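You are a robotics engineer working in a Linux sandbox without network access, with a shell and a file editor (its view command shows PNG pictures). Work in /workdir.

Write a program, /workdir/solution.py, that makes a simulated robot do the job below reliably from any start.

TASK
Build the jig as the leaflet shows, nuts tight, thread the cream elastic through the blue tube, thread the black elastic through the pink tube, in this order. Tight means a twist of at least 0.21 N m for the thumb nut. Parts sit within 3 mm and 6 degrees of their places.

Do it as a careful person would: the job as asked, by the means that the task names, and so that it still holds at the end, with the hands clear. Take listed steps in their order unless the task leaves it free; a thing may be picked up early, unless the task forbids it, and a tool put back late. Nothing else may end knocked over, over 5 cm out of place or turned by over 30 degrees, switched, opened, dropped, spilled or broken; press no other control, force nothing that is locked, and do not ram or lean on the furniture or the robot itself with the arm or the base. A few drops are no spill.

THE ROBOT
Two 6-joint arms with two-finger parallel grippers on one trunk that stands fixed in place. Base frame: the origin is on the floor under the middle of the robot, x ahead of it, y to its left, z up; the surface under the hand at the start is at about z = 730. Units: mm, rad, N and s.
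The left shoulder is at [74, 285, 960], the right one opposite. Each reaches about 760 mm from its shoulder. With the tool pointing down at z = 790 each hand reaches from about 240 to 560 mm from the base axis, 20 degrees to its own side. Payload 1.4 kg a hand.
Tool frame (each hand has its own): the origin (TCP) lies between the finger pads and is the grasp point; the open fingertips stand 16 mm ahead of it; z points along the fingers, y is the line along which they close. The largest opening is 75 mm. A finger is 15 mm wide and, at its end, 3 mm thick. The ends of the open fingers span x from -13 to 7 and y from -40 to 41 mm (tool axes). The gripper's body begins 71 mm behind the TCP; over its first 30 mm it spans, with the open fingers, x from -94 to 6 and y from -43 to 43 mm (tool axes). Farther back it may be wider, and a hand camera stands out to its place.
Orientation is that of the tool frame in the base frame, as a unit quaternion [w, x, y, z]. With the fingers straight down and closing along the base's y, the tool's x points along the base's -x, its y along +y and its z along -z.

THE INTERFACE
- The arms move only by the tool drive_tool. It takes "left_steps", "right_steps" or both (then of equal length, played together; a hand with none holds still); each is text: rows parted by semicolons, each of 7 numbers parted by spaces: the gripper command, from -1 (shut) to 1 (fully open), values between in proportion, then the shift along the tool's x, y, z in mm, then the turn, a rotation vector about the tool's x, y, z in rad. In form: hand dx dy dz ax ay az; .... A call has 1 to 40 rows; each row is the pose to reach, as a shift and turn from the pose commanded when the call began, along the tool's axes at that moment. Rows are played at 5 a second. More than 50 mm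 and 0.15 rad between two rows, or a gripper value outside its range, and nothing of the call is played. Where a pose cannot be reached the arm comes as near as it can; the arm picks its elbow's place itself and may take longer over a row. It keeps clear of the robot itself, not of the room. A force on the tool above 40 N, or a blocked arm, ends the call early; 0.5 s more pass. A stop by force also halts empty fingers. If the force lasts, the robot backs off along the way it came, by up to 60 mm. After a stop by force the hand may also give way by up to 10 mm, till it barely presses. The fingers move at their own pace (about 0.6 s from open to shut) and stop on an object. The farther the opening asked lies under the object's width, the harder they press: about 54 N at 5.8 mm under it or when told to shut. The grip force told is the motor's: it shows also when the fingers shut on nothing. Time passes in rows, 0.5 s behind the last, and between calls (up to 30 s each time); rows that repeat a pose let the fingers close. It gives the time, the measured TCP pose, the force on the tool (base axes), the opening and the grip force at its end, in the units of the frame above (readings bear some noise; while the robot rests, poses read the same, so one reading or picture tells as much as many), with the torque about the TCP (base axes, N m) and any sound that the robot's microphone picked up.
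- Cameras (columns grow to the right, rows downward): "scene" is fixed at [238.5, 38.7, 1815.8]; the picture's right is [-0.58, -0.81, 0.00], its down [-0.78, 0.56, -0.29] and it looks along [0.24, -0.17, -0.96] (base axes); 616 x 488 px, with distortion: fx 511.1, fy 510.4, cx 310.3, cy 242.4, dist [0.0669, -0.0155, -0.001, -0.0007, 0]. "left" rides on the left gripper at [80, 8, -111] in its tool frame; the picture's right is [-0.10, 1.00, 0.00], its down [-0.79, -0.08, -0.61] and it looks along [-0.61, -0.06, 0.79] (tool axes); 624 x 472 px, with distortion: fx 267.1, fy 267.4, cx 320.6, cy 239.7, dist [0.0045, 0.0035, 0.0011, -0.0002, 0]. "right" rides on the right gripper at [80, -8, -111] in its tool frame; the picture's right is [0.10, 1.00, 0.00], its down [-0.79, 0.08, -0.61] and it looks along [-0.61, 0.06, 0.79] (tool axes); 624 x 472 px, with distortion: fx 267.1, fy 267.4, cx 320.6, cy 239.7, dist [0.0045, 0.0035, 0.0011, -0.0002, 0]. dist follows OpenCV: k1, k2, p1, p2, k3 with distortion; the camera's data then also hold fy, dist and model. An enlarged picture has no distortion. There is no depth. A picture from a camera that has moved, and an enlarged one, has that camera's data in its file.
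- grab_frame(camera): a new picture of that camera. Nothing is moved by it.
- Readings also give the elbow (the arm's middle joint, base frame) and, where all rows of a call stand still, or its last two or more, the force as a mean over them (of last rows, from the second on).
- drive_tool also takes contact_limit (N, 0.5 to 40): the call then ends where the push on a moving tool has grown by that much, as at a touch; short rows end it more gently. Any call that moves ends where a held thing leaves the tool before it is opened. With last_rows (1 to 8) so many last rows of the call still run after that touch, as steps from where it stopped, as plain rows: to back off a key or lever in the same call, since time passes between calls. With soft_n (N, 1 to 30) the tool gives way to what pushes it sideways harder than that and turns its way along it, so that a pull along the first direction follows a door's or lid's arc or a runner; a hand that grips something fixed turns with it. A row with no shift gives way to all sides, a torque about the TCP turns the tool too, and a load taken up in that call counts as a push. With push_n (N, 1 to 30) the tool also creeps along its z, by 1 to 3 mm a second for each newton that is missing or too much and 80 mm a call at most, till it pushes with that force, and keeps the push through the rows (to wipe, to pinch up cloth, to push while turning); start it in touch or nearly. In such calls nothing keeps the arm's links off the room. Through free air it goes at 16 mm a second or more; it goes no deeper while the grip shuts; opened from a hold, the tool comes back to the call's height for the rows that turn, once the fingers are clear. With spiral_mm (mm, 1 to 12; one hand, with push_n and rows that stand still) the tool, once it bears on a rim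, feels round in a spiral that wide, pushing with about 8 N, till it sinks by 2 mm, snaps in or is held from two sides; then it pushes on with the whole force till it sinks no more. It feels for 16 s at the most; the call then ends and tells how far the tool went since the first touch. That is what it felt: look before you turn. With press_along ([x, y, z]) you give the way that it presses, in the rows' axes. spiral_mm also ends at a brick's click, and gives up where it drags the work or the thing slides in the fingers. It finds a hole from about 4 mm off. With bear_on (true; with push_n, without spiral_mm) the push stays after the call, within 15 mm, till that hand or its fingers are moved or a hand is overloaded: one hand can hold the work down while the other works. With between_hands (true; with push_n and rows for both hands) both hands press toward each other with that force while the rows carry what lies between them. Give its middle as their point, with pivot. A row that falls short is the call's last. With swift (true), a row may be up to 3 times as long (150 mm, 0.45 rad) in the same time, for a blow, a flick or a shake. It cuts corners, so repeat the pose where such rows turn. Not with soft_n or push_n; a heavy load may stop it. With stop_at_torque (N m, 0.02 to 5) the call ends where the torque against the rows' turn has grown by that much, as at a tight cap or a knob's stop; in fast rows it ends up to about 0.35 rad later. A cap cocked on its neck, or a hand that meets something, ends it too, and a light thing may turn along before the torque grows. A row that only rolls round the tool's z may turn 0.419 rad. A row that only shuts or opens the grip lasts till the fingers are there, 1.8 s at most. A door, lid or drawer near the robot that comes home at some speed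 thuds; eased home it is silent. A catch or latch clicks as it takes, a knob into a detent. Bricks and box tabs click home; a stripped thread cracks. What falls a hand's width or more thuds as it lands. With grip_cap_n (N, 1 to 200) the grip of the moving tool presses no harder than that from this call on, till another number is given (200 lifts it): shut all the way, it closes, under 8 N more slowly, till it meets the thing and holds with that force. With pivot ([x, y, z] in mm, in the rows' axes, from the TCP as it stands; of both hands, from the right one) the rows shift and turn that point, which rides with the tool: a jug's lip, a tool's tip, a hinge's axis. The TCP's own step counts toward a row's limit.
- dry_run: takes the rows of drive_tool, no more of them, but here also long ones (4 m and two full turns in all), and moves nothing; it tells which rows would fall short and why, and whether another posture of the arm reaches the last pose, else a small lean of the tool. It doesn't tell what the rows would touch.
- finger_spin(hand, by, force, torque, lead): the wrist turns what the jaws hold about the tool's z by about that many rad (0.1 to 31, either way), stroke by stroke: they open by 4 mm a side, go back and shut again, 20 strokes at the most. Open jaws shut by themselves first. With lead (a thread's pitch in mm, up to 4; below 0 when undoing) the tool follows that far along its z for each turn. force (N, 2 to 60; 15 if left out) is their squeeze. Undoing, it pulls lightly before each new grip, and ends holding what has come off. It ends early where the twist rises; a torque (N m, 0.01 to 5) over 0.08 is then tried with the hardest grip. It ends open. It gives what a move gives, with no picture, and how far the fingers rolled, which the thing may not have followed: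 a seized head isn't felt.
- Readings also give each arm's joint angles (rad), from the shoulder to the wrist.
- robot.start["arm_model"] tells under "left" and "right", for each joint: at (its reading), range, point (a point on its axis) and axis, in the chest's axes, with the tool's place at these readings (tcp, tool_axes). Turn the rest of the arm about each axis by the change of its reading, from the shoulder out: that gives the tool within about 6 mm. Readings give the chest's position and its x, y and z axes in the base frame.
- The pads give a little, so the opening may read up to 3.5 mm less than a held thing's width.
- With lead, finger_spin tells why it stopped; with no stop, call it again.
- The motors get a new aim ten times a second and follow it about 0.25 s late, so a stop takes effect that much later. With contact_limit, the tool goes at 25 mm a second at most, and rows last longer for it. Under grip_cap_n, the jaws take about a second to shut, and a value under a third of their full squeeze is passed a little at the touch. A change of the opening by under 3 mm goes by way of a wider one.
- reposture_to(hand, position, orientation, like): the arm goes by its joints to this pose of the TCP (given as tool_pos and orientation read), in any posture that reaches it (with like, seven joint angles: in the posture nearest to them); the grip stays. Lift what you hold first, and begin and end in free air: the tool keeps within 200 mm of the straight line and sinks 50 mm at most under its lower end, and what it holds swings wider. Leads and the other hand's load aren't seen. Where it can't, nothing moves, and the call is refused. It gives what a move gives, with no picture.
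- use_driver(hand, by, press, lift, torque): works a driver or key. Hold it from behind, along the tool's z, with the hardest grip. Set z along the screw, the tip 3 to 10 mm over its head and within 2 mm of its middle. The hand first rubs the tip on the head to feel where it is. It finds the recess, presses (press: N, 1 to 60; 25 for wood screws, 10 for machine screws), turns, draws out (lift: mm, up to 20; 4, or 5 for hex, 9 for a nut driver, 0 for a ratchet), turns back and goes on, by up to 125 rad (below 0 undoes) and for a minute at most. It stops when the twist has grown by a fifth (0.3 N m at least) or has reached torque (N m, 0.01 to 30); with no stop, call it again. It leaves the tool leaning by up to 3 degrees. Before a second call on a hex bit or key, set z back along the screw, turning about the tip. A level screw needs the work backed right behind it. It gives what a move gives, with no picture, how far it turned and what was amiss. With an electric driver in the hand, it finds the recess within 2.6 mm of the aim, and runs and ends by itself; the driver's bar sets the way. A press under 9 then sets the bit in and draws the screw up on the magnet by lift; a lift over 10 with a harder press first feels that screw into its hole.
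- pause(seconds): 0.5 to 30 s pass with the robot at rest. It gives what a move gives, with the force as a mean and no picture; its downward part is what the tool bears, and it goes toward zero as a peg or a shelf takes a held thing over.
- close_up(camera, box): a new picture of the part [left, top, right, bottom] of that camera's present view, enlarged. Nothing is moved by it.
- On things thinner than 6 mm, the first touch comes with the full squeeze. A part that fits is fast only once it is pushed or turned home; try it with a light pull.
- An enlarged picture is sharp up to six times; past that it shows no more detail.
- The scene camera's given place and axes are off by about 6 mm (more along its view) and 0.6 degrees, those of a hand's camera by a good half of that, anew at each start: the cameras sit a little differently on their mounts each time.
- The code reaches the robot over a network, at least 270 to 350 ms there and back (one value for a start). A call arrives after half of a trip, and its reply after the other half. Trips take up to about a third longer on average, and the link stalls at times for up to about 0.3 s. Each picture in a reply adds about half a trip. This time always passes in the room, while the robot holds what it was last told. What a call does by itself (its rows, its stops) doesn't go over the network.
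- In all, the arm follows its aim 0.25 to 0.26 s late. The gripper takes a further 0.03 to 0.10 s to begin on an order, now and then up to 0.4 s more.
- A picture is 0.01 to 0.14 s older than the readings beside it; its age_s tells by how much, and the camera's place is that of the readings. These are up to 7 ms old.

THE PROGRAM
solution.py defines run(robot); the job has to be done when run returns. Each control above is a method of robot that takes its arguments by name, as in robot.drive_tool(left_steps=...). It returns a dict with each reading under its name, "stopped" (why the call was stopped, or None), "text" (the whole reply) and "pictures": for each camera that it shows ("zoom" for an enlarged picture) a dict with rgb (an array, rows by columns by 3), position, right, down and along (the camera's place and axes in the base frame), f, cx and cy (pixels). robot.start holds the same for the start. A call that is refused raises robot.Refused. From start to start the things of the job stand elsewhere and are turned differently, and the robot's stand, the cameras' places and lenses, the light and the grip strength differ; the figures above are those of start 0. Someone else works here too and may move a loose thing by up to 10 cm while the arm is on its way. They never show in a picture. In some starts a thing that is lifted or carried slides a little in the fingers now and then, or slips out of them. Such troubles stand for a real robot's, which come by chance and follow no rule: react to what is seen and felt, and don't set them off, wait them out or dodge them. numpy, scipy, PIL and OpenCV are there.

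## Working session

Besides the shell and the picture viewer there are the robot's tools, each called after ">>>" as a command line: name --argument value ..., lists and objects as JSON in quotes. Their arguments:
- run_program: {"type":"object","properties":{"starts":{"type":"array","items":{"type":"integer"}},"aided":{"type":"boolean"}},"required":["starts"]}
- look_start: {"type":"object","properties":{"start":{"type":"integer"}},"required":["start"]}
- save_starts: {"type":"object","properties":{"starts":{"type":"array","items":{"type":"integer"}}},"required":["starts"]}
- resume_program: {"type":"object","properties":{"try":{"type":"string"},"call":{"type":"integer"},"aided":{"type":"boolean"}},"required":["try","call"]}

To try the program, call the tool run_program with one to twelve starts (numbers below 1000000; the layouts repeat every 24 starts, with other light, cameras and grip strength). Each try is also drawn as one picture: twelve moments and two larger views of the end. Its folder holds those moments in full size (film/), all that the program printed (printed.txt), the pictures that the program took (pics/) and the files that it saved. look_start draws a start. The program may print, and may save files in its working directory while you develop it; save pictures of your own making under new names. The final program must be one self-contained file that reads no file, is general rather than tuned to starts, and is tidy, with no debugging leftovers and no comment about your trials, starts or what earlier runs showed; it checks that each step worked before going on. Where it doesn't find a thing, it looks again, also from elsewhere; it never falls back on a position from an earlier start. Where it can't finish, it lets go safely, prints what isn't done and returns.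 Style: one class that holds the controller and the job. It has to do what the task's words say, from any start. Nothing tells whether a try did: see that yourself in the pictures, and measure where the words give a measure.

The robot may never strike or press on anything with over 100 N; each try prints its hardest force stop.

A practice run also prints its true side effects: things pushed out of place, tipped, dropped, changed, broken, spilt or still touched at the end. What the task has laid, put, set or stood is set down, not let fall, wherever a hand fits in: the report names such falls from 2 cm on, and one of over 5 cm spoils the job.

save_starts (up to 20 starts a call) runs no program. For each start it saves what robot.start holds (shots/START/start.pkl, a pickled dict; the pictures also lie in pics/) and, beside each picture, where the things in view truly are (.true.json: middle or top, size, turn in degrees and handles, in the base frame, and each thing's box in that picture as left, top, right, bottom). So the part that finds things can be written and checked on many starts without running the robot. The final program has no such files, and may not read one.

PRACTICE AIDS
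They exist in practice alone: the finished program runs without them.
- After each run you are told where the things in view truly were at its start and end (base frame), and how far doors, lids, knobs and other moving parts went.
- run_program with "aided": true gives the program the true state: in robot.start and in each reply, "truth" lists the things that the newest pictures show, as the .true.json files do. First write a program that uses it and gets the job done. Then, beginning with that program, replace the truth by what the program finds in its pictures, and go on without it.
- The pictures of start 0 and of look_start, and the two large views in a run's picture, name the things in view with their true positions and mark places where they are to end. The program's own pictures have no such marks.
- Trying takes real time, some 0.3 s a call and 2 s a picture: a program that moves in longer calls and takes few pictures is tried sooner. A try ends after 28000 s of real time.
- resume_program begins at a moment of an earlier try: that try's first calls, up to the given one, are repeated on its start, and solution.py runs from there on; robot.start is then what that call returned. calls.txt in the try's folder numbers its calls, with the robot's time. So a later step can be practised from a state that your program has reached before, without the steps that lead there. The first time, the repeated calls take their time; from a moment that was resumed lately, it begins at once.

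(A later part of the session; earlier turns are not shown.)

```bash
cd /workdir/dev; cat consts.py arm.py plan.py job.py
```

```text
KIT = {"blue": 1, "pink": 1, "pipe": 2, "bar": 2, "nut": 2}
NAMES = {"blue": "blue tube", "pink": "pink tube", "pipe": "guide pipe", "bar": "clamp bar", "nut": "thumb nut",
         "red": "cream elastic's bodkin", "yellow": "black elastic's bodkin"}
BODKINS = ("red", "yellow")
GRIPPED = {"blue": 44, "pink": 44, "pipe": 25, "bar": 12, "nut": 16, "red": 4.5, "yellow": 4.5}
SCAN = {"right": [(0.45, 270, 990, 0.03), (0.45, 400, 1000, -0.3), (-0.2, 400, 1000, -0.3), (-0.45, 280, 990, 0.03)],
        "left": [(0.0, 280, 990, 0.0), (-0.3, 400, 990, -0.35), (-0.65, 300, 990, 0.0)]}
CALIBRATION = {"right": [(180, -45, 0, 320), (100, -10, -0.45, 300), (100, 25, -0.35, 300), (180, -22, 0, 300),
                         (260, -10, 0.45, 300), (260, 25, 0.35, 300)],
               "left": [(140, -22, -0.35, 300), (100, -35, -0.35, 300), (240, -10, 0.7, 300), (200, -58, 0.35, 310),
                        (240, -58, 0.1, 320), (120, -20, -0.7, 460), (240, -50, 0.7, 520), (235, -58, 0.7, 440)]}
LEEWAYS = sorted(np.mgrid[-20:21:20, -30:21:10, -0.4:0.41:0.2, -40:121:40].reshape(4, -1).T,
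                 key=lambda v: np.linalg.norm(v / [25, 12, 0.4, 50]))
TUBE_LEAN = 0.22
TIGHT = 0.33  # N m as read, which holds up to 0.1 N m of the wrist's own friction
SEAT_SEARCH = {"blue": ([1.5, 1.5, 2, 0.03, 0.03, 1e-3], (0,)), "pink": ([1.5, 1.5, 2, 0.03, 0.03, 1e-3], (0,)),
               "pipe": ([0.8, 0.8, 2, 0.01, 0.01, 1e-3], (0, 3, -3, -6, -9, -12, -15)),
               "bar": ([0.8, 0.8, 1.5, 0.02, 0.02, 0.1], (0, -3, -7, -12, -18)),
               "nut": ([0.3, 0.3, 1.2, 0.005, 0.005, 1e-3], (0, 2.5, 5, 7.5))}


# ---------------------------------------------------------------- the controller and the job

BAND = np.array([[-6, -24, -13, -11, -8, -10], [5, 13, 13, 11, 8, 10]]) / 1e3
JUMP = np.array([2.5, 4.0, 3.5, 2.5, 2.5, 2.5]) / 1e3
BACK_OFF = np.array([25, -55, -40, 50, 45, 50]) / 1e3
SHOULDER, ROLL = 1, 5
OTHER = {"right": "left", "left": "right"}
GRID = np.stack(np.meshgrid(np.arange(120, 860, 5.0), np.arange(-800, 400, 5.0), [TABLE], indexing="ij"), -1)[:, :, 0]


class Trouble(Exception):
    """A step didn't work out."""


class Part:
    """A loose part: its kind, its pose as last seen, and its place in the jig once it sits there."""

    def __init__(self, kind, T):
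        self.kind, self.shape, self.T, self.seat = kind, SHAPES[kind], T, None

    @property
    def upright(self):
        return abs(self.T[2, 2]) > 0.7

    def points(self, T=None):
        return apply(self.T if T is None else T, self.shape.cloud)


def between(A, B, t):
    return pose(A[:3, :3] @ rot(t * rotvec(A[:3, :3].T @ B[:3, :3])), A[:3, 3] + t * (B[:3, 3] - A[:3, 3]))


def gap(A, B):
    """Distance and angle between two poses."""
    cos = (np.trace(A[:3, :3].T @ B[:3, :3]) - 1) / 2
    return np.linalg.norm(A[:3, 3] - B[:3, 3]), np.arccos(np.clip(cos, -1, 1))


def straight(A, B, step=20.0):
    """Poses on the way from A (left out) to B."""
    far, turn = gap(A, B)
    n = int(max(far / step, turn / 0.12)) + 1
    return [between(A, B, (i + 1) / n) for i in range(n)]


def bearing(hand, point):
    """Azimuth and level distance of a point from the hand's shoulder."""
    v = (point - shoulder(hand))[:2]
    return azimuth(v), np.linalg.norm(v)


def post(hand, outward, reach, height, tilt=0.0):
    """A pose in the arm's own plane, the camera toward the robot; outward is away from the other arm."""
    a = -SIDE[hand] * outward
    return pose(hand_frame(a + np.pi, tilt), shoulder(hand) * [1, 1, 0] + reach * heading(a) + height * UP)


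def look_pose(hand, target, side, tilt, distance, lean=0.0):
    """A pose from which the camera sees the target well clear of the fingers."""
    R = hand_frame(side, tilt) @ rx(lean)
    return pose(R, target - R @ ([80, -8 * SIDE[hand], -111] + distance * unit([-0.225, 0.02 * SIDE[hand], 1.087])))


def level(T, like):
    """T with no more tilt than like has."""
    return pose(rz(rotvec(T[:3, :3] @ like[:3, :3].T)[2]) @ like[:3, :3], T[:3, 3])


def facing(T, G, kind):
    """The same pose of a symmetric part, told so that its y is the closing line and its length leads to the camera."""
    R = G[:3, :3].T @ T[:3, :3]
    if kind in BODKINS:
        return T
    if kind == "bar":
        return T @ pose(max([np.eye(3), rx(np.pi), ry(np.pi), rz(np.pi)], key=lambda C: np.trace((R @ C)[:2, :2])))
    flip = rx(np.pi) if kind != "nut" and R[0, 2] < 0 else np.eye(3)
    return T @ pose(flip @ rz(np.arctan2(-(R @ flip)[1, 0], (R @ flip)[1, 1])))


def squared(grip, kind):
    """The pose in the hand that the flat pads force on a part: centred, its long axis across the closing line."""
    long = 0 if kind in ("bar", *BODKINS) else 2
    axis = grip[:3, long]
    flat = unit(axis * [1, 0, 1])
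    turn = rot(np.cross(axis, flat) / np.sinc(np.arccos(np.clip(axis @ flat, -1, 1)) / np.pi))
    pad = np.array([0, 0, 10.0])
    return pose(turn @ grip[:3, :3], (pad + turn @ (grip[:3, 3] - pad)) * [1, 0, 1])


FOOTPRINT = np.array([(x, y, 0) for x in np.linspace(-65, 65, 9) for y in np.linspace(-80, 80, 11)])


def in_the_way(cloud, way):
    """Whether the base, at any of these poses, comes near the points."""
    return any((np.abs(apply(inv(B), cloud)[:, :2]) < [65 + 24, 80 + 24]).all(1).any() for B in way)


def drag_path(A, B):
    """The base's poses from A to B; it turns mostly toward the end."""
    n = len(straight(A, B, 15))
    return [pose(between(A, B, t ** 1.5)[:3, :3], between(A, B, t)[:3, 3]) for t in np.arange(1, n + 1) / n]


def exit_side(B):
    """Azimuth, in the base's own axes, of the pipes' end that is toward the right arm."""
    return 0.0 if B[1, 0] < 0 else np.pi


def robot_side(B):
    """Azimuth, in the base's own axes, of its long side's direction that is toward the robot."""
    return np.pi / 2 * np.sign(B[:2, 1] @ (shoulder("right") - B[:3, 3])[:2])


def lane_seat(y, side=0.0, lean=0.0):
    """A tube's or pipe's pose in the base, its axis toward side, rolled away from the studs by lean."""
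    return pose(rx(-np.sign(y) * lean) @ hand_frame(side, np.pi / 2), [0, y, AXIS_Z])


def tube_poses(y, side):
    """The hand's usual poses, in the base's axes, when it lays a tube."""
    T = lane_seat(y, side, TUBE_LEAN) @ pose(ry(np.radians(-55)), [10, 0, 0])
    return [T, moved(T, 55 * UP)]


def pipe_poses(y):
    """The hand's usual poses, in the base's axes, when it slides a pipe in."""
    return [pose(hand_frame(0, tilt), [x, y, z]) for x, z, tilt in
            ((-120, 80, 0.44), (-118, 66, 0.44), (-88, 66, 0.44), (-57, 66, 0.44), (-85, 100, 0), (-50, 54, 0))]


class Job:
    def __init__(self, robot):
        self.robot, self.reply = robot, robot.start
        self.lens = {h: {k: robot.start["pictures"][h][k] for k in ("f", "cx", "cy")} for h in SIDE}
        self.cal = Calibration({h: inv(self.reading(h)) @ camera_pose(robot.start["pictures"][h]) for h in SIDE})
        self.aim = {h: self.joints(h) for h in SIDE}
        self.lag = {h: np.zeros(6) for h in SIDE}
        self.opening = {h: 75.0 for h in SIDE}
        self.tint = {h: None for h in SIDE}
        self.calibrated = {h: False for h in SIDE}
        self.held = {h: None for h in SIDE}
        self.in_hand = {h: None for h in SIDE}
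        self.parts, self.base_known, self.rounds, self.site = [], False, 0, None
        self.room = np.full(GRID.shape[:2], 1e3)
        self.free = {h: np.zeros(GRID.shape[:2], bool) for h in SIDE}
        self.fixtures = {h: np.zeros((0, 3)) for h in SIDE}
        self.fed = set()

    # ------------------------------------------------------------ readings

    def reading(self, hand):
        w, x, y, z = self.reply[hand + "_orientation"]
        return pose(Rotation.from_quat([x, y, z, w]).as_matrix(), self.reply[hand + "_tool_pos"])

    def joints(self, hand):
        q = inverse(hand, self.reading(hand))
        return np.delete(self.reply[hand + "_joint angles"], 2) if q is None else q

    def tool(self, hand):
        return self.cal.tool(hand, self.joints(hand))

    def width(self, hand):
        return self.reply[hand + "_width"]

    # ------------------------------------------------------------ moving

    def play(self, hand, aims, hold=2, step=46.0, **options):
        """Send the motors through these joint aims. False where the rows were cut short."""
        poses, last = [], self.aim[hand]
        for aim in aims:
            far, turn = gap(forward(hand, last), forward(hand, aim))
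            n = int(max(far / step, turn / 0.135)) + 1
            poses += [last + (aim - last) * (i + 1) / n for i in range(n)]
            last = aim
        poses += [last] * hold
        for first in range(0, len(poses), 40):
            back, chunk = inv(forward(hand, self.aim[hand])), poses[first:first + 40]
            rows = [[self.opening[hand] / 37.5 - 1, *untwist(back @ forward(hand, q))] for q in chunk]
            text = ";".join(" ".join("%.4f" % v for v in row) for row in rows)
            self.reply = self.robot.drive_tool(**{hand + "_steps": text}, **options)
            self.aim[hand] = chunk[-1]
            if self.reply["stopped"] or "out of reach" in self.reply["text"]:
                self.resync(hand)
                self.check_hold(hand)
                return False
        return True

    def resync(self, hand):
        self.aim[hand], self.lag[hand] = self.joints(hand), np.zeros(6)

    def follow(self, hand, poses, touching=False, **options):
        """Pass through true tool poses, each joint's aim leading by what its friction holds back."""
        q, lag, aims = self.joints(hand), self.lag[hand], []
        for T in poses:
            goal = self.cal.readings(hand, T)
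            if goal is None:
                raise Trouble("a pose is out of reach")
            lag, q = np.clip(lag + 20 * (goal - q), *BAND), goal
            aims.append(goal + lag)
        self.lag[hand] = lag
        done = self.play(hand, aims, **options)
        if done and not touching:
            self.aim[hand] = self.aim[hand] + 0.5 * np.clip(self.joints(hand) - q, -0.02, 0.02)
        return done

    def line(self, hand, T, step=30.0, **options):
        return self.follow(hand, straight(self.tool(hand), T, step), **options)

    def settle(self, hand, T, within=1.0, point=(0, 0, 10), weights=np.eye(3), tries=4, lever=60.0):
        """Trim the pose. Joints stick and jump, so only those are moved that gain more than they scatter."""

        def miss(q):
            now = self.cal.tool(hand, q)
            return np.r_[weights @ (apply(T, point) - apply(now, point)), lever * rotvec(T[:3, :3] @ now[:3, :3].T)]

        for _ in range(tries):
            q, lag = self.joints(hand), self.lag[hand]
            error = miss(q)
            J = np.column_stack([(error - miss(q + 1e-4 * e)) / 1e-4 for e in np.eye(6)])
            least, choice = max(error @ error - within ** 2, 0), None
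            for bits in range(1, 64):
                used = np.array([bits >> i & 1 for i in range(6)], bool)
                change = np.zeros(6)
                change[used] = np.linalg.lstsq(J[:, used], error, rcond=None)[0]
                scatter = JUMP * used * np.where(change * lag > 0, 1.0, 1.3)
                left = np.sum((error - J @ change) ** 2) + np.sum((J * scatter) ** 2) * 0.6
                if left < least:
                    least, choice = left, change
            if choice is None:
                break
            self.lag[hand] = np.where(choice == 0, lag, np.where(choice > 0, BAND[1], BAND[0]))
            self.play(hand, [self.aim[hand] + choice + 0.85 * (self.lag[hand] - lag)], hold=2)
        return np.linalg.norm(miss(self.joints(hand))[:3])

    def land(self, hand, aim):
        """Come down on this aim with every joint from a set side, as then friction stops them alike each time."""
        self.play(hand, [aim + BACK_OFF, aim + BACK_OFF, aim])
        self.lag[hand] = np.where(BACK_OFF > 0, *BAND)

    def swing(self, hand, joint, point):
        """The way (mm per rad) that a point of the tool takes when this joint alone turns."""
        turned = self.cal.tool(hand, self.joints(hand) + 1e-3 * np.eye(6)[joint])
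        return (apply(turned, point) - apply(self.tool(hand), point)) * 1e3

    def nudge(self, hand, joint, change, rows=2):
        """Turn one joint alone: with the others at rest, the tool's way is known."""
        start, lag = self.aim[hand], 0.4 * self.lag[hand]
        lag[joint] = BAND[int(change > 0), joint]
        change, self.lag[hand] = change * np.eye(6)[joint] + lag - self.lag[hand], lag
        return self.play(hand, [start + change * (i + 1) / rows for i in range(rows)], hold=3)

    def nod(self, hand, depth):
        self.nudge(hand, SHOULDER, -depth / self.swing(hand, SHOULDER, (0, 0, 10))[2])

    def fingers(self, hand, opening, **options):
        self.opening[hand] = float(np.clip(opening, 0, 75))
        self.play(hand, [], hold=2, **options)
        return self.width(hand)

    # ------------------------------------------------------------ finding a way

    def things(self, *skip):
        """Shape and pose of all that is known to lie about."""
        found = [(p.shape, p.T) for p in self.parts if p not in skip and p not in self.held.values()]
        return found + ([(SHAPES["base"], self.cal.base())] if self.base_known and "base" not in skip else [])

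    def obstacles(self, hand, *skip):
        other = self.tool(OTHER[hand])
        points = [apply(T, shape.cloud) for shape, T in self.things(*skip)]
        return np.vstack(points + [*self.fixtures.values(), apply(other, HAND.cloud[::6]), apply(other, hand_corners(75))])

    def clearance(self, hand, T, points, opening=None, floor=TABLE):
        """Least distance of the hand at T, and of what it holds, from the points, the floor and the trunk."""
        opening = self.width(hand) if opening is None else opening
        corners = apply(T, hand_corners(opening))
        room = min(corners[:, 2].min() - floor, body_distance(hand, T, corners), 40.0)
        local = apply(inv(T), points[np.abs(points - T[:3, 3]).max(1) < 260])
        near = local[(np.abs(local - [0, 0, -90]) < [145, 105, 150]).all(1)]
        if len(near):
            room = min(room, hand_distance(near, opening).min())
        if self.held[hand]:
            shape, grip = self.held[hand].shape, self.in_hand[hand]
            near = apply(inv(grip), local[np.abs(local - grip[:3, 3]).max(1) < shape.radius + 40])
            room = min(room, apply(T @ grip, shape.corners)[:, 2].min() - floor, shape.distance(near).min(initial=40))
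        return room

    def slack(self, hand, T):
        q = self.cal.readings(hand, T)
        return -1.0 if q is None else min(slack(hand, T), slack(hand, forward(hand, q)))

    def raised(self, hand, T, level):
        """T lifted till the hand and its load are above that level, and drawn in as far as reach demands."""
        low = apply(T, hand_corners(self.width(hand)))[:, 2].min()
        if self.held[hand]:
            low = min(low, apply(T @ self.in_hand[hand], self.held[hand].shape.corners)[:, 2].min())
        inward = -heading(bearing(hand, T[:3, 3])[0])
        for pull in (0, 20, 45, 80, 120, -30, -60):
            up = moved(T, max(level - low, 0) * UP + pull * inward)
            if self.slack(hand, up) > 0.03:
                return up
        return T

    def sweep(self, hand, A, B):
        """Poses from A to B with all joints turning evenly."""
        a, b = inverse(hand, A), inverse(hand, B)
        if a is None or b is None:
            return straight(A, B)
        fine = [forward(hand, a + (b - a) * t) for t in np.linspace(0, 1, 9)]
        far, turn = np.max([gap(x, y) for x, y in zip(fine, fine[1:])], 0) * 8
        n = int(max(far / 38, turn / 0.12)) + 1
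        return [forward(hand, a + (b - a) * (i + 1) / n) for i in range(n)]

    def route(self, hand, goal):
        """The lowest way to the goal that keeps clear of everything known."""
        start, points = self.tool(hand), self.obstacles(hand)
        ends = [(T, self.clearance(hand, T, points)) for T in (start, goal)]
        best, best_room = None, -np.inf
        for level in (0, 765, 800, 850, 885, 920, None):
            stops = [self.raised(hand, T, 885 if level is None else level) for T in (start, goal)]
            if level is None:
                stops.insert(1, post(hand, -SIDE[hand] * bearing(hand, start[:3, 3] / 2 + goal[:3, 3] / 2)[0], 320, 980))
            path = straight(start, stops[0], 30)
            for A, B in zip(stops, stops[1:]):
                path += self.sweep(hand, A, B)
            path += straight(stops[-1], goal, 30)
            room = np.inf
            for A, B in zip([start] + path, path):
                for T in (between(A, B, 0.5), B):
                    wanted = min([18] + [spare - 1 + 0.12 * gap(T, end)[0] for end, spare in ends])
                    room = min(room, self.clearance(hand, T, points) - wanted, 1e3 * self.slack(hand, T) + 40)
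                if room <= best_room:
                    break
            if room > best_room:
                best, best_room = path, room
            if room >= 0:
                break
        if best_room < -12:
            raise Trouble("no clear way for the " + hand + " arm")
        return [B for A, B in zip([start] + best, best) if max(gap(A, B)) > 1e-3] or [goal]

    def travel(self, hand, goal, **options):
        for _ in range(2):
            if self.follow(hand, self.route(hand, goal), **options):
                return
            self.line(hand, self.raised(hand, self.tool(hand), 860))
        raise Trouble("the " + hand + " arm was stopped on its way")

    def park(self, hand):
        self.travel(hand, post(hand, 0.45, 260, 990), hold=0)

    # ------------------------------------------------------------ looking

    def look(self, hand, points=None, margin=20.0):
        """A picture of the hand's camera, enlarged on the points with that much (mm) around them."""
        lens, size = self.lens[hand], np.array([624.0, 472.0])
        lo, hi = np.zeros(2), size
        if points is not None:
            near = apply(inv(self.cal.camera(hand, self.joints(hand))), np.reshape(points, (-1, 3)))
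            depth = np.maximum(near[:, 2:], 40)
            uv, pad = lens["f"] * near[:, :2] / depth + [lens["cx"], lens["cy"]], lens["f"] * margin / depth
            lo, hi = np.clip((uv - pad).min(0), 0, size), np.clip((uv + pad).max(0), 0, size)
            half = size * np.clip(((hi - lo) / size).max(), 1 / 6, 1) / 2
            middle = np.clip((lo + hi) / 2, half, size - half)
            lo, hi = middle - half, middle + half
        picture = self.robot.close_up(camera=hand, box=[int(round(v)) for v in (*lo, *hi)])["pictures"]["zoom"]
        q = inverse(hand, camera_pose(picture) @ inv(self.cal.given[hand]))
        q = self.joints(hand) if q is None else q
        view = View(picture, hand, q, self.width(hand), self.cal.mount(hand), self.cal.camera(hand, q), self.tint[hand])
        if self.tint[hand] is None:
            self.tint[hand] = view.table
        return view

    def repose(self, view):
        view.cam, view.mount = self.cal.camera(view.hand, view.joints), self.cal.mount(view.hand)

    def viewpoint(self, hand, target, distance, toward=None, steep=0.95):
        """Go where the camera sees the target from about that elevation, and from the azimuth toward."""
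        q, points, choices = self.joints(hand), self.obstacles(hand), []
        for side in bearing(hand, target)[0] + np.pi + np.linspace(-1.8, 1.8, 13):
            for tilt in np.radians([-55, -40, -25, -10, 5, 20, 35]):
                for lean in (0, -0.4, 0.4):
                    T = look_pose(hand, target, side, tilt, distance, lean)
                    goal = inverse(hand, T)
                    if goal is not None:
                        eye = unit(apply(T, [80, 0, -111]) - target)
                        cost = 0.25 * np.abs(goal - q).max() + 2 * abs(np.arcsin(eye[2]) - steep) + 0.3 * abs(lean)
                        if toward is not None:
                            cost += 1.5 * abs(wrap(azimuth(eye) - toward)) * np.cos(steep)
                        choices.append((cost, T))
        for _, T in sorted(choices, key=lambda c: c[0]):
            if self.slack(hand, T) > 0.06 and self.clearance(hand, T, points) > 20:
                return self.travel(hand, T)
        raise Trouble("no place to look from")

    def jig(self):
        """The base's shape with all that sits in it."""
        return SHAPES["base"].carrying([(p.shape, p.seat) for p in self.parts if p.seat is not None])

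    def base_in(self, view, doubt=0.0):
        """Take in a sight of the base. Gives its pose as this view has it, or None."""
        others = [(p.shape, p.T) for p in self.parts if p.seat is None and p not in self.held.values()]
        fit = find_base(view, self.jig(), self.cal.base(), doubt, others + self.loads(), self.calibrated[view.hand])
        if fit.score < 0.5:
            return None
        seen = inv(view.cam) @ fit.T
        if self.cal.see_base(view, fit) > 5:
            self.cal.set_base(fit.T, 10.0)
            self.cal.see_base(view, fit)
        self.repose(view)
        for part in self.parts:
            if part.seat is not None:
                part.T = self.cal.base() @ part.seat
        return view.cam @ seen

    def loads(self):
        return [(self.held[h].shape, self.tool(h) @ self.in_hand[h]) for h in SIDE if self.held[h]]

    def check_hold(self, hand):
        """Raise where the fingers have lost their part."""
        part = self.held[hand]
        if part and self.width(hand) < 0.5 * GRIPPED[part.kind]:
            part.T = self.tool(hand) @ self.in_hand[hand]
            part.T[2, 3] = TABLE + 20
            self.held[hand] = None
            raise Trouble("the " + NAMES[part.kind] + " slipped out of the fingers")
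```

```bash
cd /workdir/dev; cat calib.py calib_job.py main.py
```

```text
# ---------------------------------------------------------------- self-calibration

class Calibration:
    """Kalman filter over each arm's joint offsets, sag and camera mount, the jig base's place, and how
    far the left shoulder lies off.

    The base stands level on the table, so every sight of it tells how the camera truly lies.
    """

    FIRST = {"right": 0, "left": 15}
    SPREAD = np.r_[np.radians([1.2, 1.2, 1.2, 3.0, 2.0, 4.0]), np.radians([0.5, 0.5, 0.3]),
                   [3.5] * 3, np.radians([0.35] * 3)]
    PLAY = np.radians([0.15, 0.15, 0.15, 0.25, 0.25, 0.3])

    def __init__(self, mounts):
        self.given = mounts
        self.x = np.zeros(35)
        self.P = np.diag(np.r_[self.SPREAD, self.SPREAD, 1e3, 1e3, 3.0, 5.0, 5.0] ** 2)

    def offsets(self, hand, q, x=None):
        x = (self.x if x is None else x)[self.FIRST[hand]:]
        hand_arm = np.cos(q[1] + q[2] + q[3] - np.pi / 2) * np.sin(q[4])
        fore_arm = 0.7 * np.cos(q[1] + q[2] - np.pi / 2 - FORE_BEND) + 0.3 * hand_arm
        return x[:6] + np.r_[0, x[6:9] * [0.9 * np.sin(q[1]) + 0.6 * fore_arm, fore_arm, hand_arm], 0, 0]

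    def stand(self, hand, x=None):
        return np.r_[(self.x if x is None else x)[33:], 0] * (hand == "left")

    def tool(self, hand, q, x=None):
        """The true tool pose at these joint readings."""
        return moved(forward(hand, q + self.offsets(hand, q, x)), self.stand(hand, x))

    def readings(self, hand, T):
        """The joint readings at which the tool truly has this pose, or None."""
        q = inverse(hand, moved(T, -self.stand(hand)))
        return None if q is None else q - self.offsets(hand, q - self.offsets(hand, q))

    def mount(self, hand, x=None):
        x = (self.x if x is None else x)[self.FIRST[hand]:]
        return pose(rot(x[12:15]) @ self.given[hand][:3, :3], self.given[hand][:3, 3] + x[9:12])

    def camera(self, hand, q, x=None):
        return self.tool(hand, q, x) @ self.mount(hand, x)

    def base(self, x=None):
        x = self.x if x is None else x
        return pose(rz(x[32]), [x[30], x[31], TABLE])

    def set_base(self, T, spread=30.0):
        self.x[30:33] = T[0, 3], T[1, 3], azimuth(T[:3, 0])
        self.P[30:33, :], self.P[:, 30:33] = 0, 0
        self.P[30:33, 30:33] = np.diag([spread, spread, spread / 100]) ** 2

    def update(self, hand, misfit, noise, gate):
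        """Take in one observation, unless it lies more than gate standard deviations off."""
        x, first = self.x.copy(), self.FIRST[hand]
        for _ in range(3):
            r, J = misfit(x), np.zeros((len(noise), 35))
            for i in [*range(first, first + 15), *range(30, 35)]:
                J[:, i] = (misfit(x + 1e-4 * np.eye(35)[i]) - r) / 1e-4
            spin = J[:, first:first + 6] * self.PLAY
            S = J @ self.P @ J.T + noise + spin @ spin.T
            surprise = r + J @ (self.x - x)
            K = self.P @ J.T @ np.linalg.inv(S)
            x = self.x - K @ surprise
        distance = np.sqrt(surprise @ np.linalg.solve(S, surprise))
        if distance < gate:
            self.x, self.P = x, self.P - K @ S @ K.T
        return distance

    def see_base(self, view, fit):
        seen = inv(view.cam) @ fit.T
        noise = np.linalg.inv(fit.information / 4 + 1e-4 * np.eye(6))
        noise += np.diag([0.3] * 3 + [0.001] * 3) ** 2
        return self.update(
            view.hand, lambda x: untwist(inv(seen) @ inv(self.camera(view.hand, view.joints, x)) @ self.base(x)),
            noise, 7.0)

    def see_point(self, hand, in_camera, in_tool, spread):
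        return self.update(hand, lambda x: apply(self.mount(hand, x), in_camera) - in_tool,
                           np.eye(3) * spread ** 2, 5.0)

    # ------------------------------------------------------------ getting to know the table

    def scan(self, hand, aside=0.0, farther=0.0):
        """Pictures of the whole of the table that this arm works on."""
        self.opening[hand], views = 0.0, []
        for outward, reach, height, tilt in SCAN[hand]:
            self.travel(hand, post(hand, outward + aside, reach + farther, height, tilt))
            views.append(self.look(hand))
        return views

    def calibrate(self, hand):
        """See the base from many sides. Gives the evidence that its label is where the front is taken to be."""
        self.opening[hand], front, seen = 0.0, 0.0, 0
        for side, tilt, lean, distance in CALIBRATION[hand]:
            target = self.cal.base()[:3, 3] + 35 * UP
            ahead, points = bearing(hand, target)[0], self.obstacles(hand)
            for aside, up, over, farther in LEEWAYS:
                T = look_pose(hand, target, ahead + SIDE[hand] * np.radians(side + aside), np.radians(max(tilt + up, -62)),
                              distance + farther, SIDE[hand] * (lean + over))
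                if self.slack(hand, T) > 0.04 and self.clearance(hand, T, points) > 25:
                    self.travel(hand, T)
                    view = self.look(hand, apply(self.cal.base(), SHAPES["base"].corners), 35 if seen < 3 else 15)
                    base = self.base_in(view, 1.0 if seen < 3 else 0.4)
                    if base is not None:
                        front, seen = front + front_evidence(view, base, self.things("base")), seen + 1
                    break
        if seen < 3:
            raise Trouble("the base wasn't seen often enough")
        self.calibrated[hand] = True
        return front

    def find_tips(self, hand):
        """Measure where the fingertips lie in the camera's picture, with bare table behind them."""
        self.opening[hand], found, choices = 75.0, 0, []
        tips = np.array([(x, y, 15.0) for x in (-8, 20) for y in (-52, -38, -24, 24, 38, 52)])
        for outward in np.arange(-0.9, 0.9, 0.12):
            for reach, height, tilt in ((300, 900, 0), (380, 900, 0), (300, 900, 0.3), (380, 900, 0.3), (300, 960, 0.2)):
                T = post(hand, outward, reach, height, tilt)
                eye, ahead = apply(T, [80, 0, -111]), apply(T, tips)
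                behind = [eye + (ahead - eye) * (z - eye[2]) / (ahead[:, 2:] - eye[2]) for z in (TABLE, TABLE + 45)]
                room = min(self.room_at(np.vstack(behind)).min(), self.spare(np.vstack(behind)).min(), 25)
                choices.append((0.02 * gap(T, self.tool(hand))[0] - room, T))
        for _, T in sorted(choices, key=lambda c: c[0])[:5]:
            if self.slack(hand, T) > 0.04 and self.clearance(hand, T, self.obstacles(hand), 75) > 20:
                self.travel(hand, T, hold=4)
                view = self.look(hand, apply(self.tool(hand), tips), 8)
                point = find_fingertips(view, self.width(hand))
                if point is not None and self.cal.see_point(hand, point, TIP * [1, 0, 1], 0.5) < 5:
                    return

    def take_stock(self, views):
        """List the loose parts that the views show, and map where the table is bare."""
        for view in views:
            self.repose(view)
        self.parts = [p for p in self.parts if p.seat is not None or p in self.held.values()]
        fixed = self.things()
        for kind, count in KIT.items():
            ranked = []
            if sum(p.kind == kind for p in self.parts) < count:
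                for fit in (fit for view in views for fit in find_loose(view, kind, fixed)):
                    shares = [colour_match(view, kind, fit.T, fixed)[0] for view in views]
                    ranked.append((fit.score + np.nanmean(shares) + 0.2 * fit.cover, fit.T))
            for merit, T in sorted(ranked, key=lambda r: -r[0]):
                apart = all(shape.distance(apply(inv(at), T[:3, 3:].T))[0] > 4 for shape, at in self.things())
                if merit > 0.9 and apart and len(self.of_kind(kind)) < count and self.stranger(kind, T, 34):
                    self.parts.append(Part(kind, T))
        self.map_table(views)

    def of_kind(self, kind):
        return [p for p in self.parts if p.kind == kind]

    def stranger(self, kind, T, apart, *skip):
        """Whether no listed part of that kind lies so near to T."""
        return all(gap(p.T, T)[0] > apart for p in self.of_kind(kind) if p not in skip)

    def map_table(self, views):
        bare, hidden, other = (np.zeros(GRID.shape[:2], bool) for _ in range(3))
        for view in views:
            known = np.zeros(view.own.shape, bool)
            for shape, T in self.things():
                known |= view.silhouette(shape, T, 10)
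            uv = view.project(GRID)
            inside = view.open_at(uv) & (apply(inv(view.cam), GRID)[..., 2] > 50)
            green = view.at(view.colour("table"), uv) > 0.3
            bare |= inside & green
            hidden |= inside & view.at(known, uv)
            other |= inside & ~green & ~view.at(known, uv)
        hand = views[0].hand
        self.free[hand] = cv2.medianBlur((bare | hidden & ~other).astype(np.uint8), 3) > 0
        self.room = 5 * cv2.distanceTransform((self.free["left"] | self.free["right"]).astype(np.uint8), cv2.DIST_L2, 5)
        shut = cv2.erode((other & ~bare).astype(np.uint8), np.ones((13, 5), np.uint8), anchor=(2, 0)) > 0
        shut &= (GRID[..., 0] > 620) & (GRID[..., 1] < 240)
        foot = np.array([GRID[column.argmax(), j] for j, column in enumerate(shut.T) if column.any()]).reshape(-1, 3)
        self.fixtures[hand] = np.vstack([foot + [0.25 * z + 10, 0, z] for z in range(0, 270, 12)])

    def room_at(self, points):
        """How far the points lie, on the table, from its edge and from all that is no known part."""
        ij = np.rint((np.asarray(points)[..., :2] - GRID[0, 0, :2]) / 5).astype(int)
        ij = np.clip(ij, 0, np.array(self.room.shape) - 1)
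        return self.room[ij[..., 0], ij[..., 1]]

    def spare(self, points, *skip):
        """How far the points lie, seen from above, from the known things."""
        cloud = np.vstack([apply(T, shape.cloud[::5]) for shape, T in self.things(*skip)] + [np.zeros((1, 3))])
        return cKDTree(cloud[:, :2]).query(np.asarray(points)[..., :2])[0]

    def locate_base(self, views):
        """Find the base afresh, keeping its front where that is known."""
        for view in sorted(views, key=lambda v: -v.colour("wood")[40:300, 150:474].sum()):
            self.repose(view)
            fit = spot_base(view, self.jig(), azimuth(self.cal.base()[:3, 0]), self.calibrated[view.hand])
            if fit is not None:
                self.cal.set_base(fit.T)
                self.base_known = True
                self.base_in(view)
                return
        raise Trouble("the base wasn't found")

    def survey(self):
        self.park("left")
        views = self.scan("right")
        self.locate_base(views)
        self.take_stock(views)
        front = self.calibrate("right")
        if front < 0:
            self.cal.x[32] += np.pi
        self.take_stock(views)
        self.find_tips("right")
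        if len(self.parts) < sum(KIT.values()):
            self.recount()

    def recount(self):
        """Look the table over again, from other places than before."""
        self.rounds += 1
        views = self.scan("right", 0.13 * (-1) ** self.rounds, 25.0 * (self.rounds % 3 - 1))
        self.locate_base(views)
        self.take_stock(views)

    # ------------------------------------------------------------ the job as a whole

    def free_hands(self):
        """Set down what the hands hold, and lift them clear."""
        for hand in SIDE:
            try:
                self.check_hold(hand)
                if self.held[hand]:
                    self.line(hand, moved(self.tool(hand), 40 * UP))
                    self.put_down(hand)
                elif self.tool(hand)[2, 3] < TABLE + 130:
                    self.line(hand, moved(self.tool(hand), 50 * UP))
            except Trouble as trouble:
                print(trouble)

    def persist(self, step, *args):
        """Do a step; where it goes wrong, tidy up and begin it again."""
        for tries_left in range(5, -1, -1):
            try:
                return step(*args)
            except Trouble as trouble:
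                print(trouble)
                self.free_hands()
                if not tries_left:
                    raise

    def work(self):
        steps = [("find the parts", self.survey), ("bring the base within reach", self.set_base_right),
                 ("lay in the blue tube", self.lay_tube, "blue", -LANE_Y), ("lay in the pink tube", self.lay_tube, "pink", LANE_Y),
                 ("slide a pipe into the blue tube", self.slide_pipe, -LANE_Y), ("slide a pipe into the pink tube", self.slide_pipe, LANE_Y),
                 ("fit the first bar", self.fit_bar, STUD_X), ("fit the second bar", self.fit_bar, -STUD_X),
                 ("tighten the first nut", self.screw_nut, STUD_X), ("tighten the second nut", self.screw_nut, -STUD_X),
                 ("thread the cream elastic", self.thread, "red", -LANE_Y), ("thread the black elastic", self.thread, "yellow", LANE_Y)]
        while steps:
            try:
                self.persist(*steps[0][1:])
            except Trouble:
                break
            steps.pop(0)
        for hand in SIDE:
            try:
                self.park(hand)
            except Trouble as trouble:
                print(trouble)
        print("Not done: " + ", ".join(step[0] for step in steps) + "." if steps else "The jig is built and threaded.")


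def run(robot):
    Job(robot).work()
```

```bash
cd /workdir/dev; cat pick.py
```

```text
    # ------------------------------------------------------------ taking and setting down

    def grasps(self, part, T, to_fit):
        """Ways to take the part at T, as tool pose, opening and cost: to fit it, or just to move it."""
        kind, middle, found = part.kind, T[:3, 3], []
        upright = abs(T[2, 2]) > 0.7
        around = np.arange(24) * np.pi / 12

        def add(side, tilt, touch, opening, cost=0.0, pad=(0, 0, 10)):
            R = hand_frame(side, np.radians(tilt))
            G = pose(R, touch - R @ pad)
            found.append((moved(G, max(TABLE + 2.5 - apply(G, hand_corners(opening))[:, 2].min(), 0) * UP), opening, cost))

        if kind == "bar":
            axis = azimuth(T[:3, 0])
            for side in (axis, axis + np.pi):
                if to_fit:
                    add(side, 0, middle, 42)
                    continue
                for tilt in (0, -20, -40, -55):
                    for skew in (0, -0.4, 0.4, -0.8, 0.8):
                        for along in (0, 30):
                            add(side + skew, tilt, middle + along * heading(side), 42 + 41 * abs(skew),
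                                8 * abs(skew) + along / 15)
        elif kind == "nut":
            for side in around:
                for tilt in (0,) if to_fit else (0, -20, -40, -50):
                    add(side, tilt, middle, 54)
        elif not upright:
            for side in azimuth(T[:3, 2]) + np.array([0, np.pi]):
                for tilt in (0, -15) if to_fit else (0, -20, -40):
                    if kind == "pipe" and to_fit:
                        add(side, -tilt, middle - 28 * heading(side) - 4 * UP, 48, pad=(7, 0, 16))
                    else:
                        add(side, tilt, middle - 5 * UP, 48 if kind == "pipe" else 68, pad=(0, 0, 14))
                        for skew in () if to_fit else (-0.4, 0.4):
                            add(side + skew, tilt, middle - 5 * UP, 75, 4, pad=(0, 0, 14))
        else:
            for side in around:
                if not to_fit:
                    for tilt in (0, -20, -40, -55):
                        add(side, tilt, middle + (26 if kind == "pipe" else 6) * UP, 55 if kind == "pipe" else 72)
                elif kind == "pipe":
                    for tilt in (-65, -72, -58):
                        add(side, tilt, middle + 28 * UP - 4 * heading(side), 55, abs(tilt + 65) / 5, (7, 0, 16))
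                else:
                    add(side, -55, middle + 10 * heading(side), 72, pad=(0, 0, 0))
        return found

    def best_grasp(self, hand, grasps, points, rise=55.0):
        """The grasp with the most room and reach: its room, tool pose and opening, or None."""
        q, ranked, best = self.joints(hand), [], (-np.inf, None)
        for G, opening, cost in grasps:
            reach = min(self.slack(hand, G), self.slack(hand, moved(G, rise * UP)) + 0.02)
            if reach > 0.07:
                ranked.append((25 * min(reach, 0.3) - cost - np.abs(inverse(hand, G) - q).max(), G, opening))
        for merit, G, opening in sorted(ranked, key=lambda r: -r[0]):
            if merit + 14 < best[0]:
                break
            room = min(self.clearance(hand, moved(G, z * UP), points, opening, TABLE - 20) for z in (0, rise / 2, rise))
            merit += min(room, 14) - 30 * (room < 4)
            if merit > best[0]:
                best = merit, (room, G, opening)
        return best[1]

    def sight(self, hand, part, low=False):
        """Look at the part where it is expected and correct its pose. False where it isn't there."""
        view, others = self.look(hand, apply(part.T, part.shape.corners), 28), self.things(part)
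        spread = spread_for(part.kind, part.T, 2.5, 2.0) if low else spread_for(part.kind, part.T, 6.0, 1.0)
        T = best_shift(view, part.shape, part.T, 14, others, level=not low)[1]
        fits = [refine([view], part.shape, start, spread, 4, others) for start in (part.T, T)]
        fit = max(fits, key=lambda f: f.score)
        fit = refine([view], part.shape, fit.T, spread, 2, others)
        if fit.score > 0.5 and colour_match(view, part.kind, fit.T, others)[0] > 0.2:
            part.T = level(fit.T, part.T)
            return True
        return False

    def search(self, hand, part):
        """Find a part that isn't where it was: first nearby, then all over the table."""
        for distance, steep in ((300, 1.1), (380, 0.9)):
            self.viewpoint(hand, np.r_[part.T[:2, 3], TABLE + 10], distance, steep=steep)
            fits = find_loose(self.look(hand), part.kind, self.things(part))
            fits = [f for f in fits if f.score > 0.55 and self.stranger(part.kind, f.T, 30, part)]
            if fits and gap(fits[0].T, part.T)[0] < 220:
                part.T = fits[0].T
                return
        self.recount()
        raise Trouble("the " + NAMES[part.kind] + " wasn't where it had been")

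    def pick(self, hand, part, to_fit):
        """Take the part up. False where no grasp serves."""
        if self.held[hand]:
            self.put_down(hand)
        seen = False
        for _ in range(5):
            choice = self.best_grasp(hand, self.grasps(part, part.T, to_fit), self.obstacles(hand, part))
            if choice is None or choice[0] < 4:
                return False
            _, G, self.opening[hand] = choice
            before, low = part.T, G[2, 2] > -0.85
            if low and not seen:
                self.viewpoint(hand, part.T[:3, 3], 210, azimuth(apply(G, [80, 0, -111]) - G[:3, 3]), 0.85)
                seen = self.sight(hand, part)
                if not seen:
                    self.search(hand, part)
                continue
            self.travel(hand, moved(G, (40 if low else 55) * UP), hold=3)
            if not self.sight(hand, part, low):
                seen = False
                self.search(hand, part)
                continue
            G = part.T @ inv(before) @ G
            if gap(before, part.T)[0] > 12 or gap(before, part.T)[1] > 0.2 or self.slack(hand, G) < 0.03:
                continue
            if self.close_on(hand, part, G):
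                return True
            seen = False
        raise Trouble("the " + NAMES[part.kind] + " couldn't be taken up")

    def close_on(self, hand, part, G, away=30 * UP):
        """Come down on the grasp, shut the fingers and move off by away. False where they hold nothing."""
        self.follow(hand, [moved(G, z * UP) for z in (36, 22, 10, 0)], hold=3)
        if gap(self.tool(hand), G)[0] < 7:
            high = self.tool(hand)[2, 3] - G[2, 3]
            if part.kind not in BODKINS:
                self.settle(hand, G)
            elif high > 0.5:
                self.nod(hand, high + 0.5)
            tool, opening = self.tool(hand), self.opening[hand]
            width = self.fingers(hand, 0)
            if 0.75 < width / GRIPPED[part.kind] < 1.9:
                if part.kind == "bar" and part.upright != (width > 13):
                    part.T = moved(part.T, (-2 if width > 13 else 2) * UP) @ pose(rx(np.pi / 2))
                part.T = facing(part.T, G, part.kind)
                self.held[hand], self.in_hand[hand] = part, squared(inv(tool) @ part.T, part.kind)
                self.line(hand, moved(G, away))
                self.check_hold(hand)
                return True
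            self.fingers(hand, opening)
        self.line(hand, moved(G, 55 * UP))
        return False

    def let_go(self, hand, opening, back):
        """Open the fingers and draw the hand back by that shift."""
        part, T = self.held[hand], self.tool(hand)
        self.fingers(hand, opening)
        if part:
            part.T, self.held[hand] = T @ self.in_hand[hand], None
        self.line(hand, moved(T, back), hold=0)

    def free_spot(self, hand, part, rest):
        """A pose on the table for the held part, resting as in rest, handy and out of the base's way."""
        cells = GRID[::3, ::3].reshape(-1, 3)
        reach = np.linalg.norm(cells[:, :2] - shoulder(hand)[:2], axis=1)
        cells = cells[(reach > 250) & (reach < 430) & (self.room_at(cells) > 40) & (cells[:, 1] < 0)]
        site, points = self.cal.base() if self.site is None else self.site, self.obstacles(hand, part)
        way = np.array([B[:2, 3] for B in straight(self.cal.base(), site)])
        local = np.abs(apply(inv(site), cells))
        merit = np.minimum(self.spare(cells, part), 110) + 0.5 * np.minimum(self.room_at(cells), 80)
        merit -= 0.08 * np.linalg.norm(cells - rest[:3, 3], axis=1)
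        merit -= 2 * np.maximum(165 - cKDTree(way).query(cells[:, :2])[0], 0)
        merit -= 40 * (part.kind in ("pipe", "blue", "pink")) * (local[:, :2] < [260, 120]).all(1)
        facing = azimuth((rest @ inv(self.in_hand[hand]))[:3, 0])
        for cell in cells[np.argsort(-merit)[:60:2]]:
            for turn in (0, 0.5, -0.5, 1.0, -1.0, 1.5, -1.5):
                spin = rz(bearing(hand, cell)[0] + np.pi + turn - facing)
                T = pose(spin @ rest[:3, :3], [*cell[:2], rest[2, 3]])
                G, cloud = T @ inv(self.in_hand[hand]), part.points(T)[::5]
                if (min(self.slack(hand, moved(G, z * UP)) for z in (0, 50)) > 0.08
                        and self.spare(cloud, part).min() > 25 and self.room_at(cloud).min() > 15
                        and not in_the_way(cloud, straight(self.cal.base(), site))
                        and self.clearance(hand, G, points, 75, TABLE - 20) > 10):
                    return T
        raise Trouble("no free place for the " + NAMES[part.kind])

    def put_down(self, hand):
        """Set the held part down on a free place, the way up that it was taken."""
        part = self.held[hand]
        rest = self.free_spot(hand, part, part.T)
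        G = rest @ inv(self.in_hand[hand])
        self.travel(hand, moved(G, 30 * UP))
        self.check_hold(hand)
        self.follow(hand, [moved(G, z * UP) for z in (16, 6, 1, -2.5)], touching=True, hold=3)
        self.let_go(hand, min(self.width(hand) + 24, 75), 60 * UP)
        part.T = pose(rest[:3, :3], [*part.T[:2, 3], rest[2, 3]])

    def shift(self, part):
        """Move a part to a free place; where it is hemmed in, its nearest neighbour instead."""
        near = sorted((p for p in self.parts if p.seat is None), key=lambda p: gap(p.T, part.T)[0])
        for p in near[:3]:
            if self.pick("right", p, False):
                return self.put_down("right")
        raise Trouble("the " + NAMES[part.kind] + " can't be reached")

    def take(self, kind):
        """Take up a loose part of that kind so that it can be fitted."""
        for _ in range(4):
            loose = [p for p in self.of_kind(kind) if p.seat is None]
            if not loose:
                self.recount()
                continue
            loose.sort(key=lambda p: bearing("right", p.T[:3, 3])[1])
            for part in loose:
                if self.pick("right", part, True):
                    return part
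            self.shift(loose[0])
        raise Trouble("no " + NAMES[kind] + " could be taken up")

    def make_room(self, poses, opening):
        """Move the loose parts away that the right hand would meet in these poses."""
        for part in [p for p in self.parts if p.seat is None]:
            if min(self.clearance("right", T, part.points(), opening) for T in poses) < 10:
                self.shift(part)

    # ------------------------------------------------------------ moving the base within reach

    def reach_at(self, B):
        """Least joint slack over the poses that the job needs with the base at B."""
        d = heading(exit_side(B))
        least = min(self.slack("right", B @ T) for y in (-LANE_Y, LANE_Y) for T in pipe_poses(y))
        for s in (-1, 1):
            if least > 0:
                lane = s * LANE_Y * np.array([0, 1, 0])
                least = min(
                    least, max(min(self.slack("right", B @ T) for T in tube_poses(s * LANE_Y, a)) for a in (0, np.pi)),
                    *(self.slack("right", B @ pose(hand_frame(robot_side(B) + a), [s * STUD_X, 0, 135])) for a in (-1, 0, 1)),
                    *(self.slack("left", B @ pose(hand_frame(azimuth(-d), -0.6), lane - x * d + 75 * UP)) for x in (50, 190)),
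                    *(self.slack("right", B @ pose(hand_frame(azimuth(-d), -0.1), lane + x * d + 62 * UP)) for x in (62, 270)))
        return least

    def on_table(self, B, margin):
        """Whether the base at B, and the strip where the bodkins come out, lie on bare table."""
        strip = [x * heading(exit_side(B)) + [0, y, 0] for x in (100, 200, 300) for y in (-LANE_Y, LANE_Y)]
        return self.room_at(apply(B, np.vstack([FOOTPRINT, strip]))).min() >= margin

    def choose_site(self):
        """Where the base is to stand, and the parts that are in its way there."""
        now, loose = self.cal.base(), [(p, p.points()[::7]) for p in self.parts if p.seat is None]
        sites = [pose(rz(yaw), [x, y, TABLE]) for x in range(340, 470, 15) for y in range(-260, -100, 15)
                 for turn in np.radians(np.arange(88, 135, 8)) for yaw in (turn, turn - np.pi)]
        best, tight = (np.inf, None, []), min(self.room_at(apply(now, FOOTPRINT)).min(), 10)
        for effort, B in sorted(((0.1 * gap(now, B)[0] + 25 * gap(now, B)[1], B) for B in sites), key=lambda s: s[0]):
            if effort > best[0]:
                break
            if not self.on_table(B, 15) or sum(in_the_way(c, [B]) for _, c in loose) * 50 + effort > best[0]:
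                continue
            way, reach = drag_path(now, B), self.reach_at(B)
            if reach > 0.15 and all(self.room_at(apply(T, FOOTPRINT)).min() >= tight for T in way):
                blocking = [p for p, cloud in loose if in_the_way(cloud, way)]
                cost = effort + 50 * len(blocking) + 200 * max(0.3 - reach, 0)
                cost += sum(25 for p, c in loose if p.kind == "pipe" and p not in blocking
                            and (np.abs(apply(inv(B), p.T[:3, 3])[:2]) < [200, 110]).all())
                best = min(best, (cost, B, blocking), key=lambda b: b[0])
        if best[1] is None:
            raise Trouble("no place for the base within reach")
        return best[1:]

    def look_at_base(self, hand="right", doubt=0.4, toward=None, near=290):
        """Measure the base again; where it isn't found, look for it all over the table."""
        for distance, margin in ((near, 5 + 25 * doubt), (380, 120)):
            self.viewpoint(hand, self.cal.base()[:3, 3] + 35 * UP, distance, toward)
            view = self.look(hand, apply(self.cal.base(), SHAPES["base"].corners), margin)
            base = self.base_in(view, doubt)
            if base is not None:
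                return view, base
            doubt = 3.0 if self.calibrated[hand] else 1.0
        self.locate_base(self.scan("right"))
        raise Trouble("the base wasn't where it had been")

    def drag(self, site):
        """Slide the base toward the site, by a rail or, where that is out of reach, by a stud."""
        hand, now = "right", self.cal.base()
        points, best = self.obstacles(hand, "base"), (0.0, None)
        holds = [(side, 46.5, 38.0) for side in (-np.pi / 2, np.pi / 2)]
        holds += [(side, 61.0, 30.0) for side in np.arange(12) * np.pi / 6]
        for side, depth, opening in holds:
            way = drag_path(now, site if depth < 50 else pose(now[:3, :3], now[:3, 3] * 0.4 + site[:3, 3] * 0.6))
            for x in (-STUD_X, STUD_X):
                for tilt in (-25, -10, -40):
                    R = hand_frame(side, np.radians(tilt))
                    grip = pose(R, [x, 0, 0] - R @ [0, 0, 10] * [1, 1, 0])
                    grip[2, 3] = depth - apply(grip, hand_corners(opening))[:, 2].min()
                    if min(self.slack(hand, moved(now @ grip, z * UP)) for z in (0, 65)) < 0.07:
                        continue
                    n, least = 0, 0.3
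                    for B in way:
                        least_here = self.slack(hand, moved(B @ grip, 20 * UP))
                        if least_here < 0.07 or self.clearance(hand, B @ grip, points, opening) < 6:
                            break
                        n, least = n + 1, min(least, least_here)
                    merit = n / len(way) * (1.0 if depth < 50 else 0.35) + 0.2 * least * (n > 0)
                    if merit > best[0]:
                        best = merit, (grip, opening, way[:n])
        if best[1] is None:
            raise Trouble("the base can't be reached")
        grip, self.opening[hand], way = best[1]
        self.travel(hand, moved(now @ grip, 65 * UP), hold=3)
        base = self.base_in(self.look(hand, apply(now, SHAPES["base"].corners)), 0.3)
        if base is None or gap(base, now)[0] > 15:
            return
        G = base @ grip
        self.follow(hand, [moved(G, z * UP) for z in (48, 30, 14, 0)], hold=3)
        if gap(self.tool(hand), G)[0] < 7 and self.fingers(hand, 0) > 4:
            grip = inv(base) @ self.tool(hand)
            self.follow(hand, [moved(B @ grip, 20 * UP) for B in [base] + way], touching=True, step=18, hold=3)
            got = level(self.tool(hand) @ inv(grip), base)
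            beyond = moved(between(got, way[-1], 1.9) @ grip, 20 * UP)
            if self.slack(hand, beyond) > 0.03:
                self.follow(hand, [beyond], touching=True, step=12, hold=3)
            self.line(hand, self.tool(hand), touching=True)
            self.cal.set_base(level(self.tool(hand) @ inv(grip), base))
        self.let_go(hand, best[1][1], 70 * UP)

    def set_base_right(self):
        """Bring the base to where both arms can work on it."""
        for _ in range(8):
            now = self.cal.base()
            if self.reach_at(now) > 0.1 and self.on_table(now, 5):
                self.site = None
                return
            self.site, blocking = self.choose_site()
            if blocking:
                self.shift(blocking[0])
            else:
                self.drag(self.site)
                self.look_at_base(doubt=1.0)
        raise Trouble("the base couldn't be brought within reach")
```

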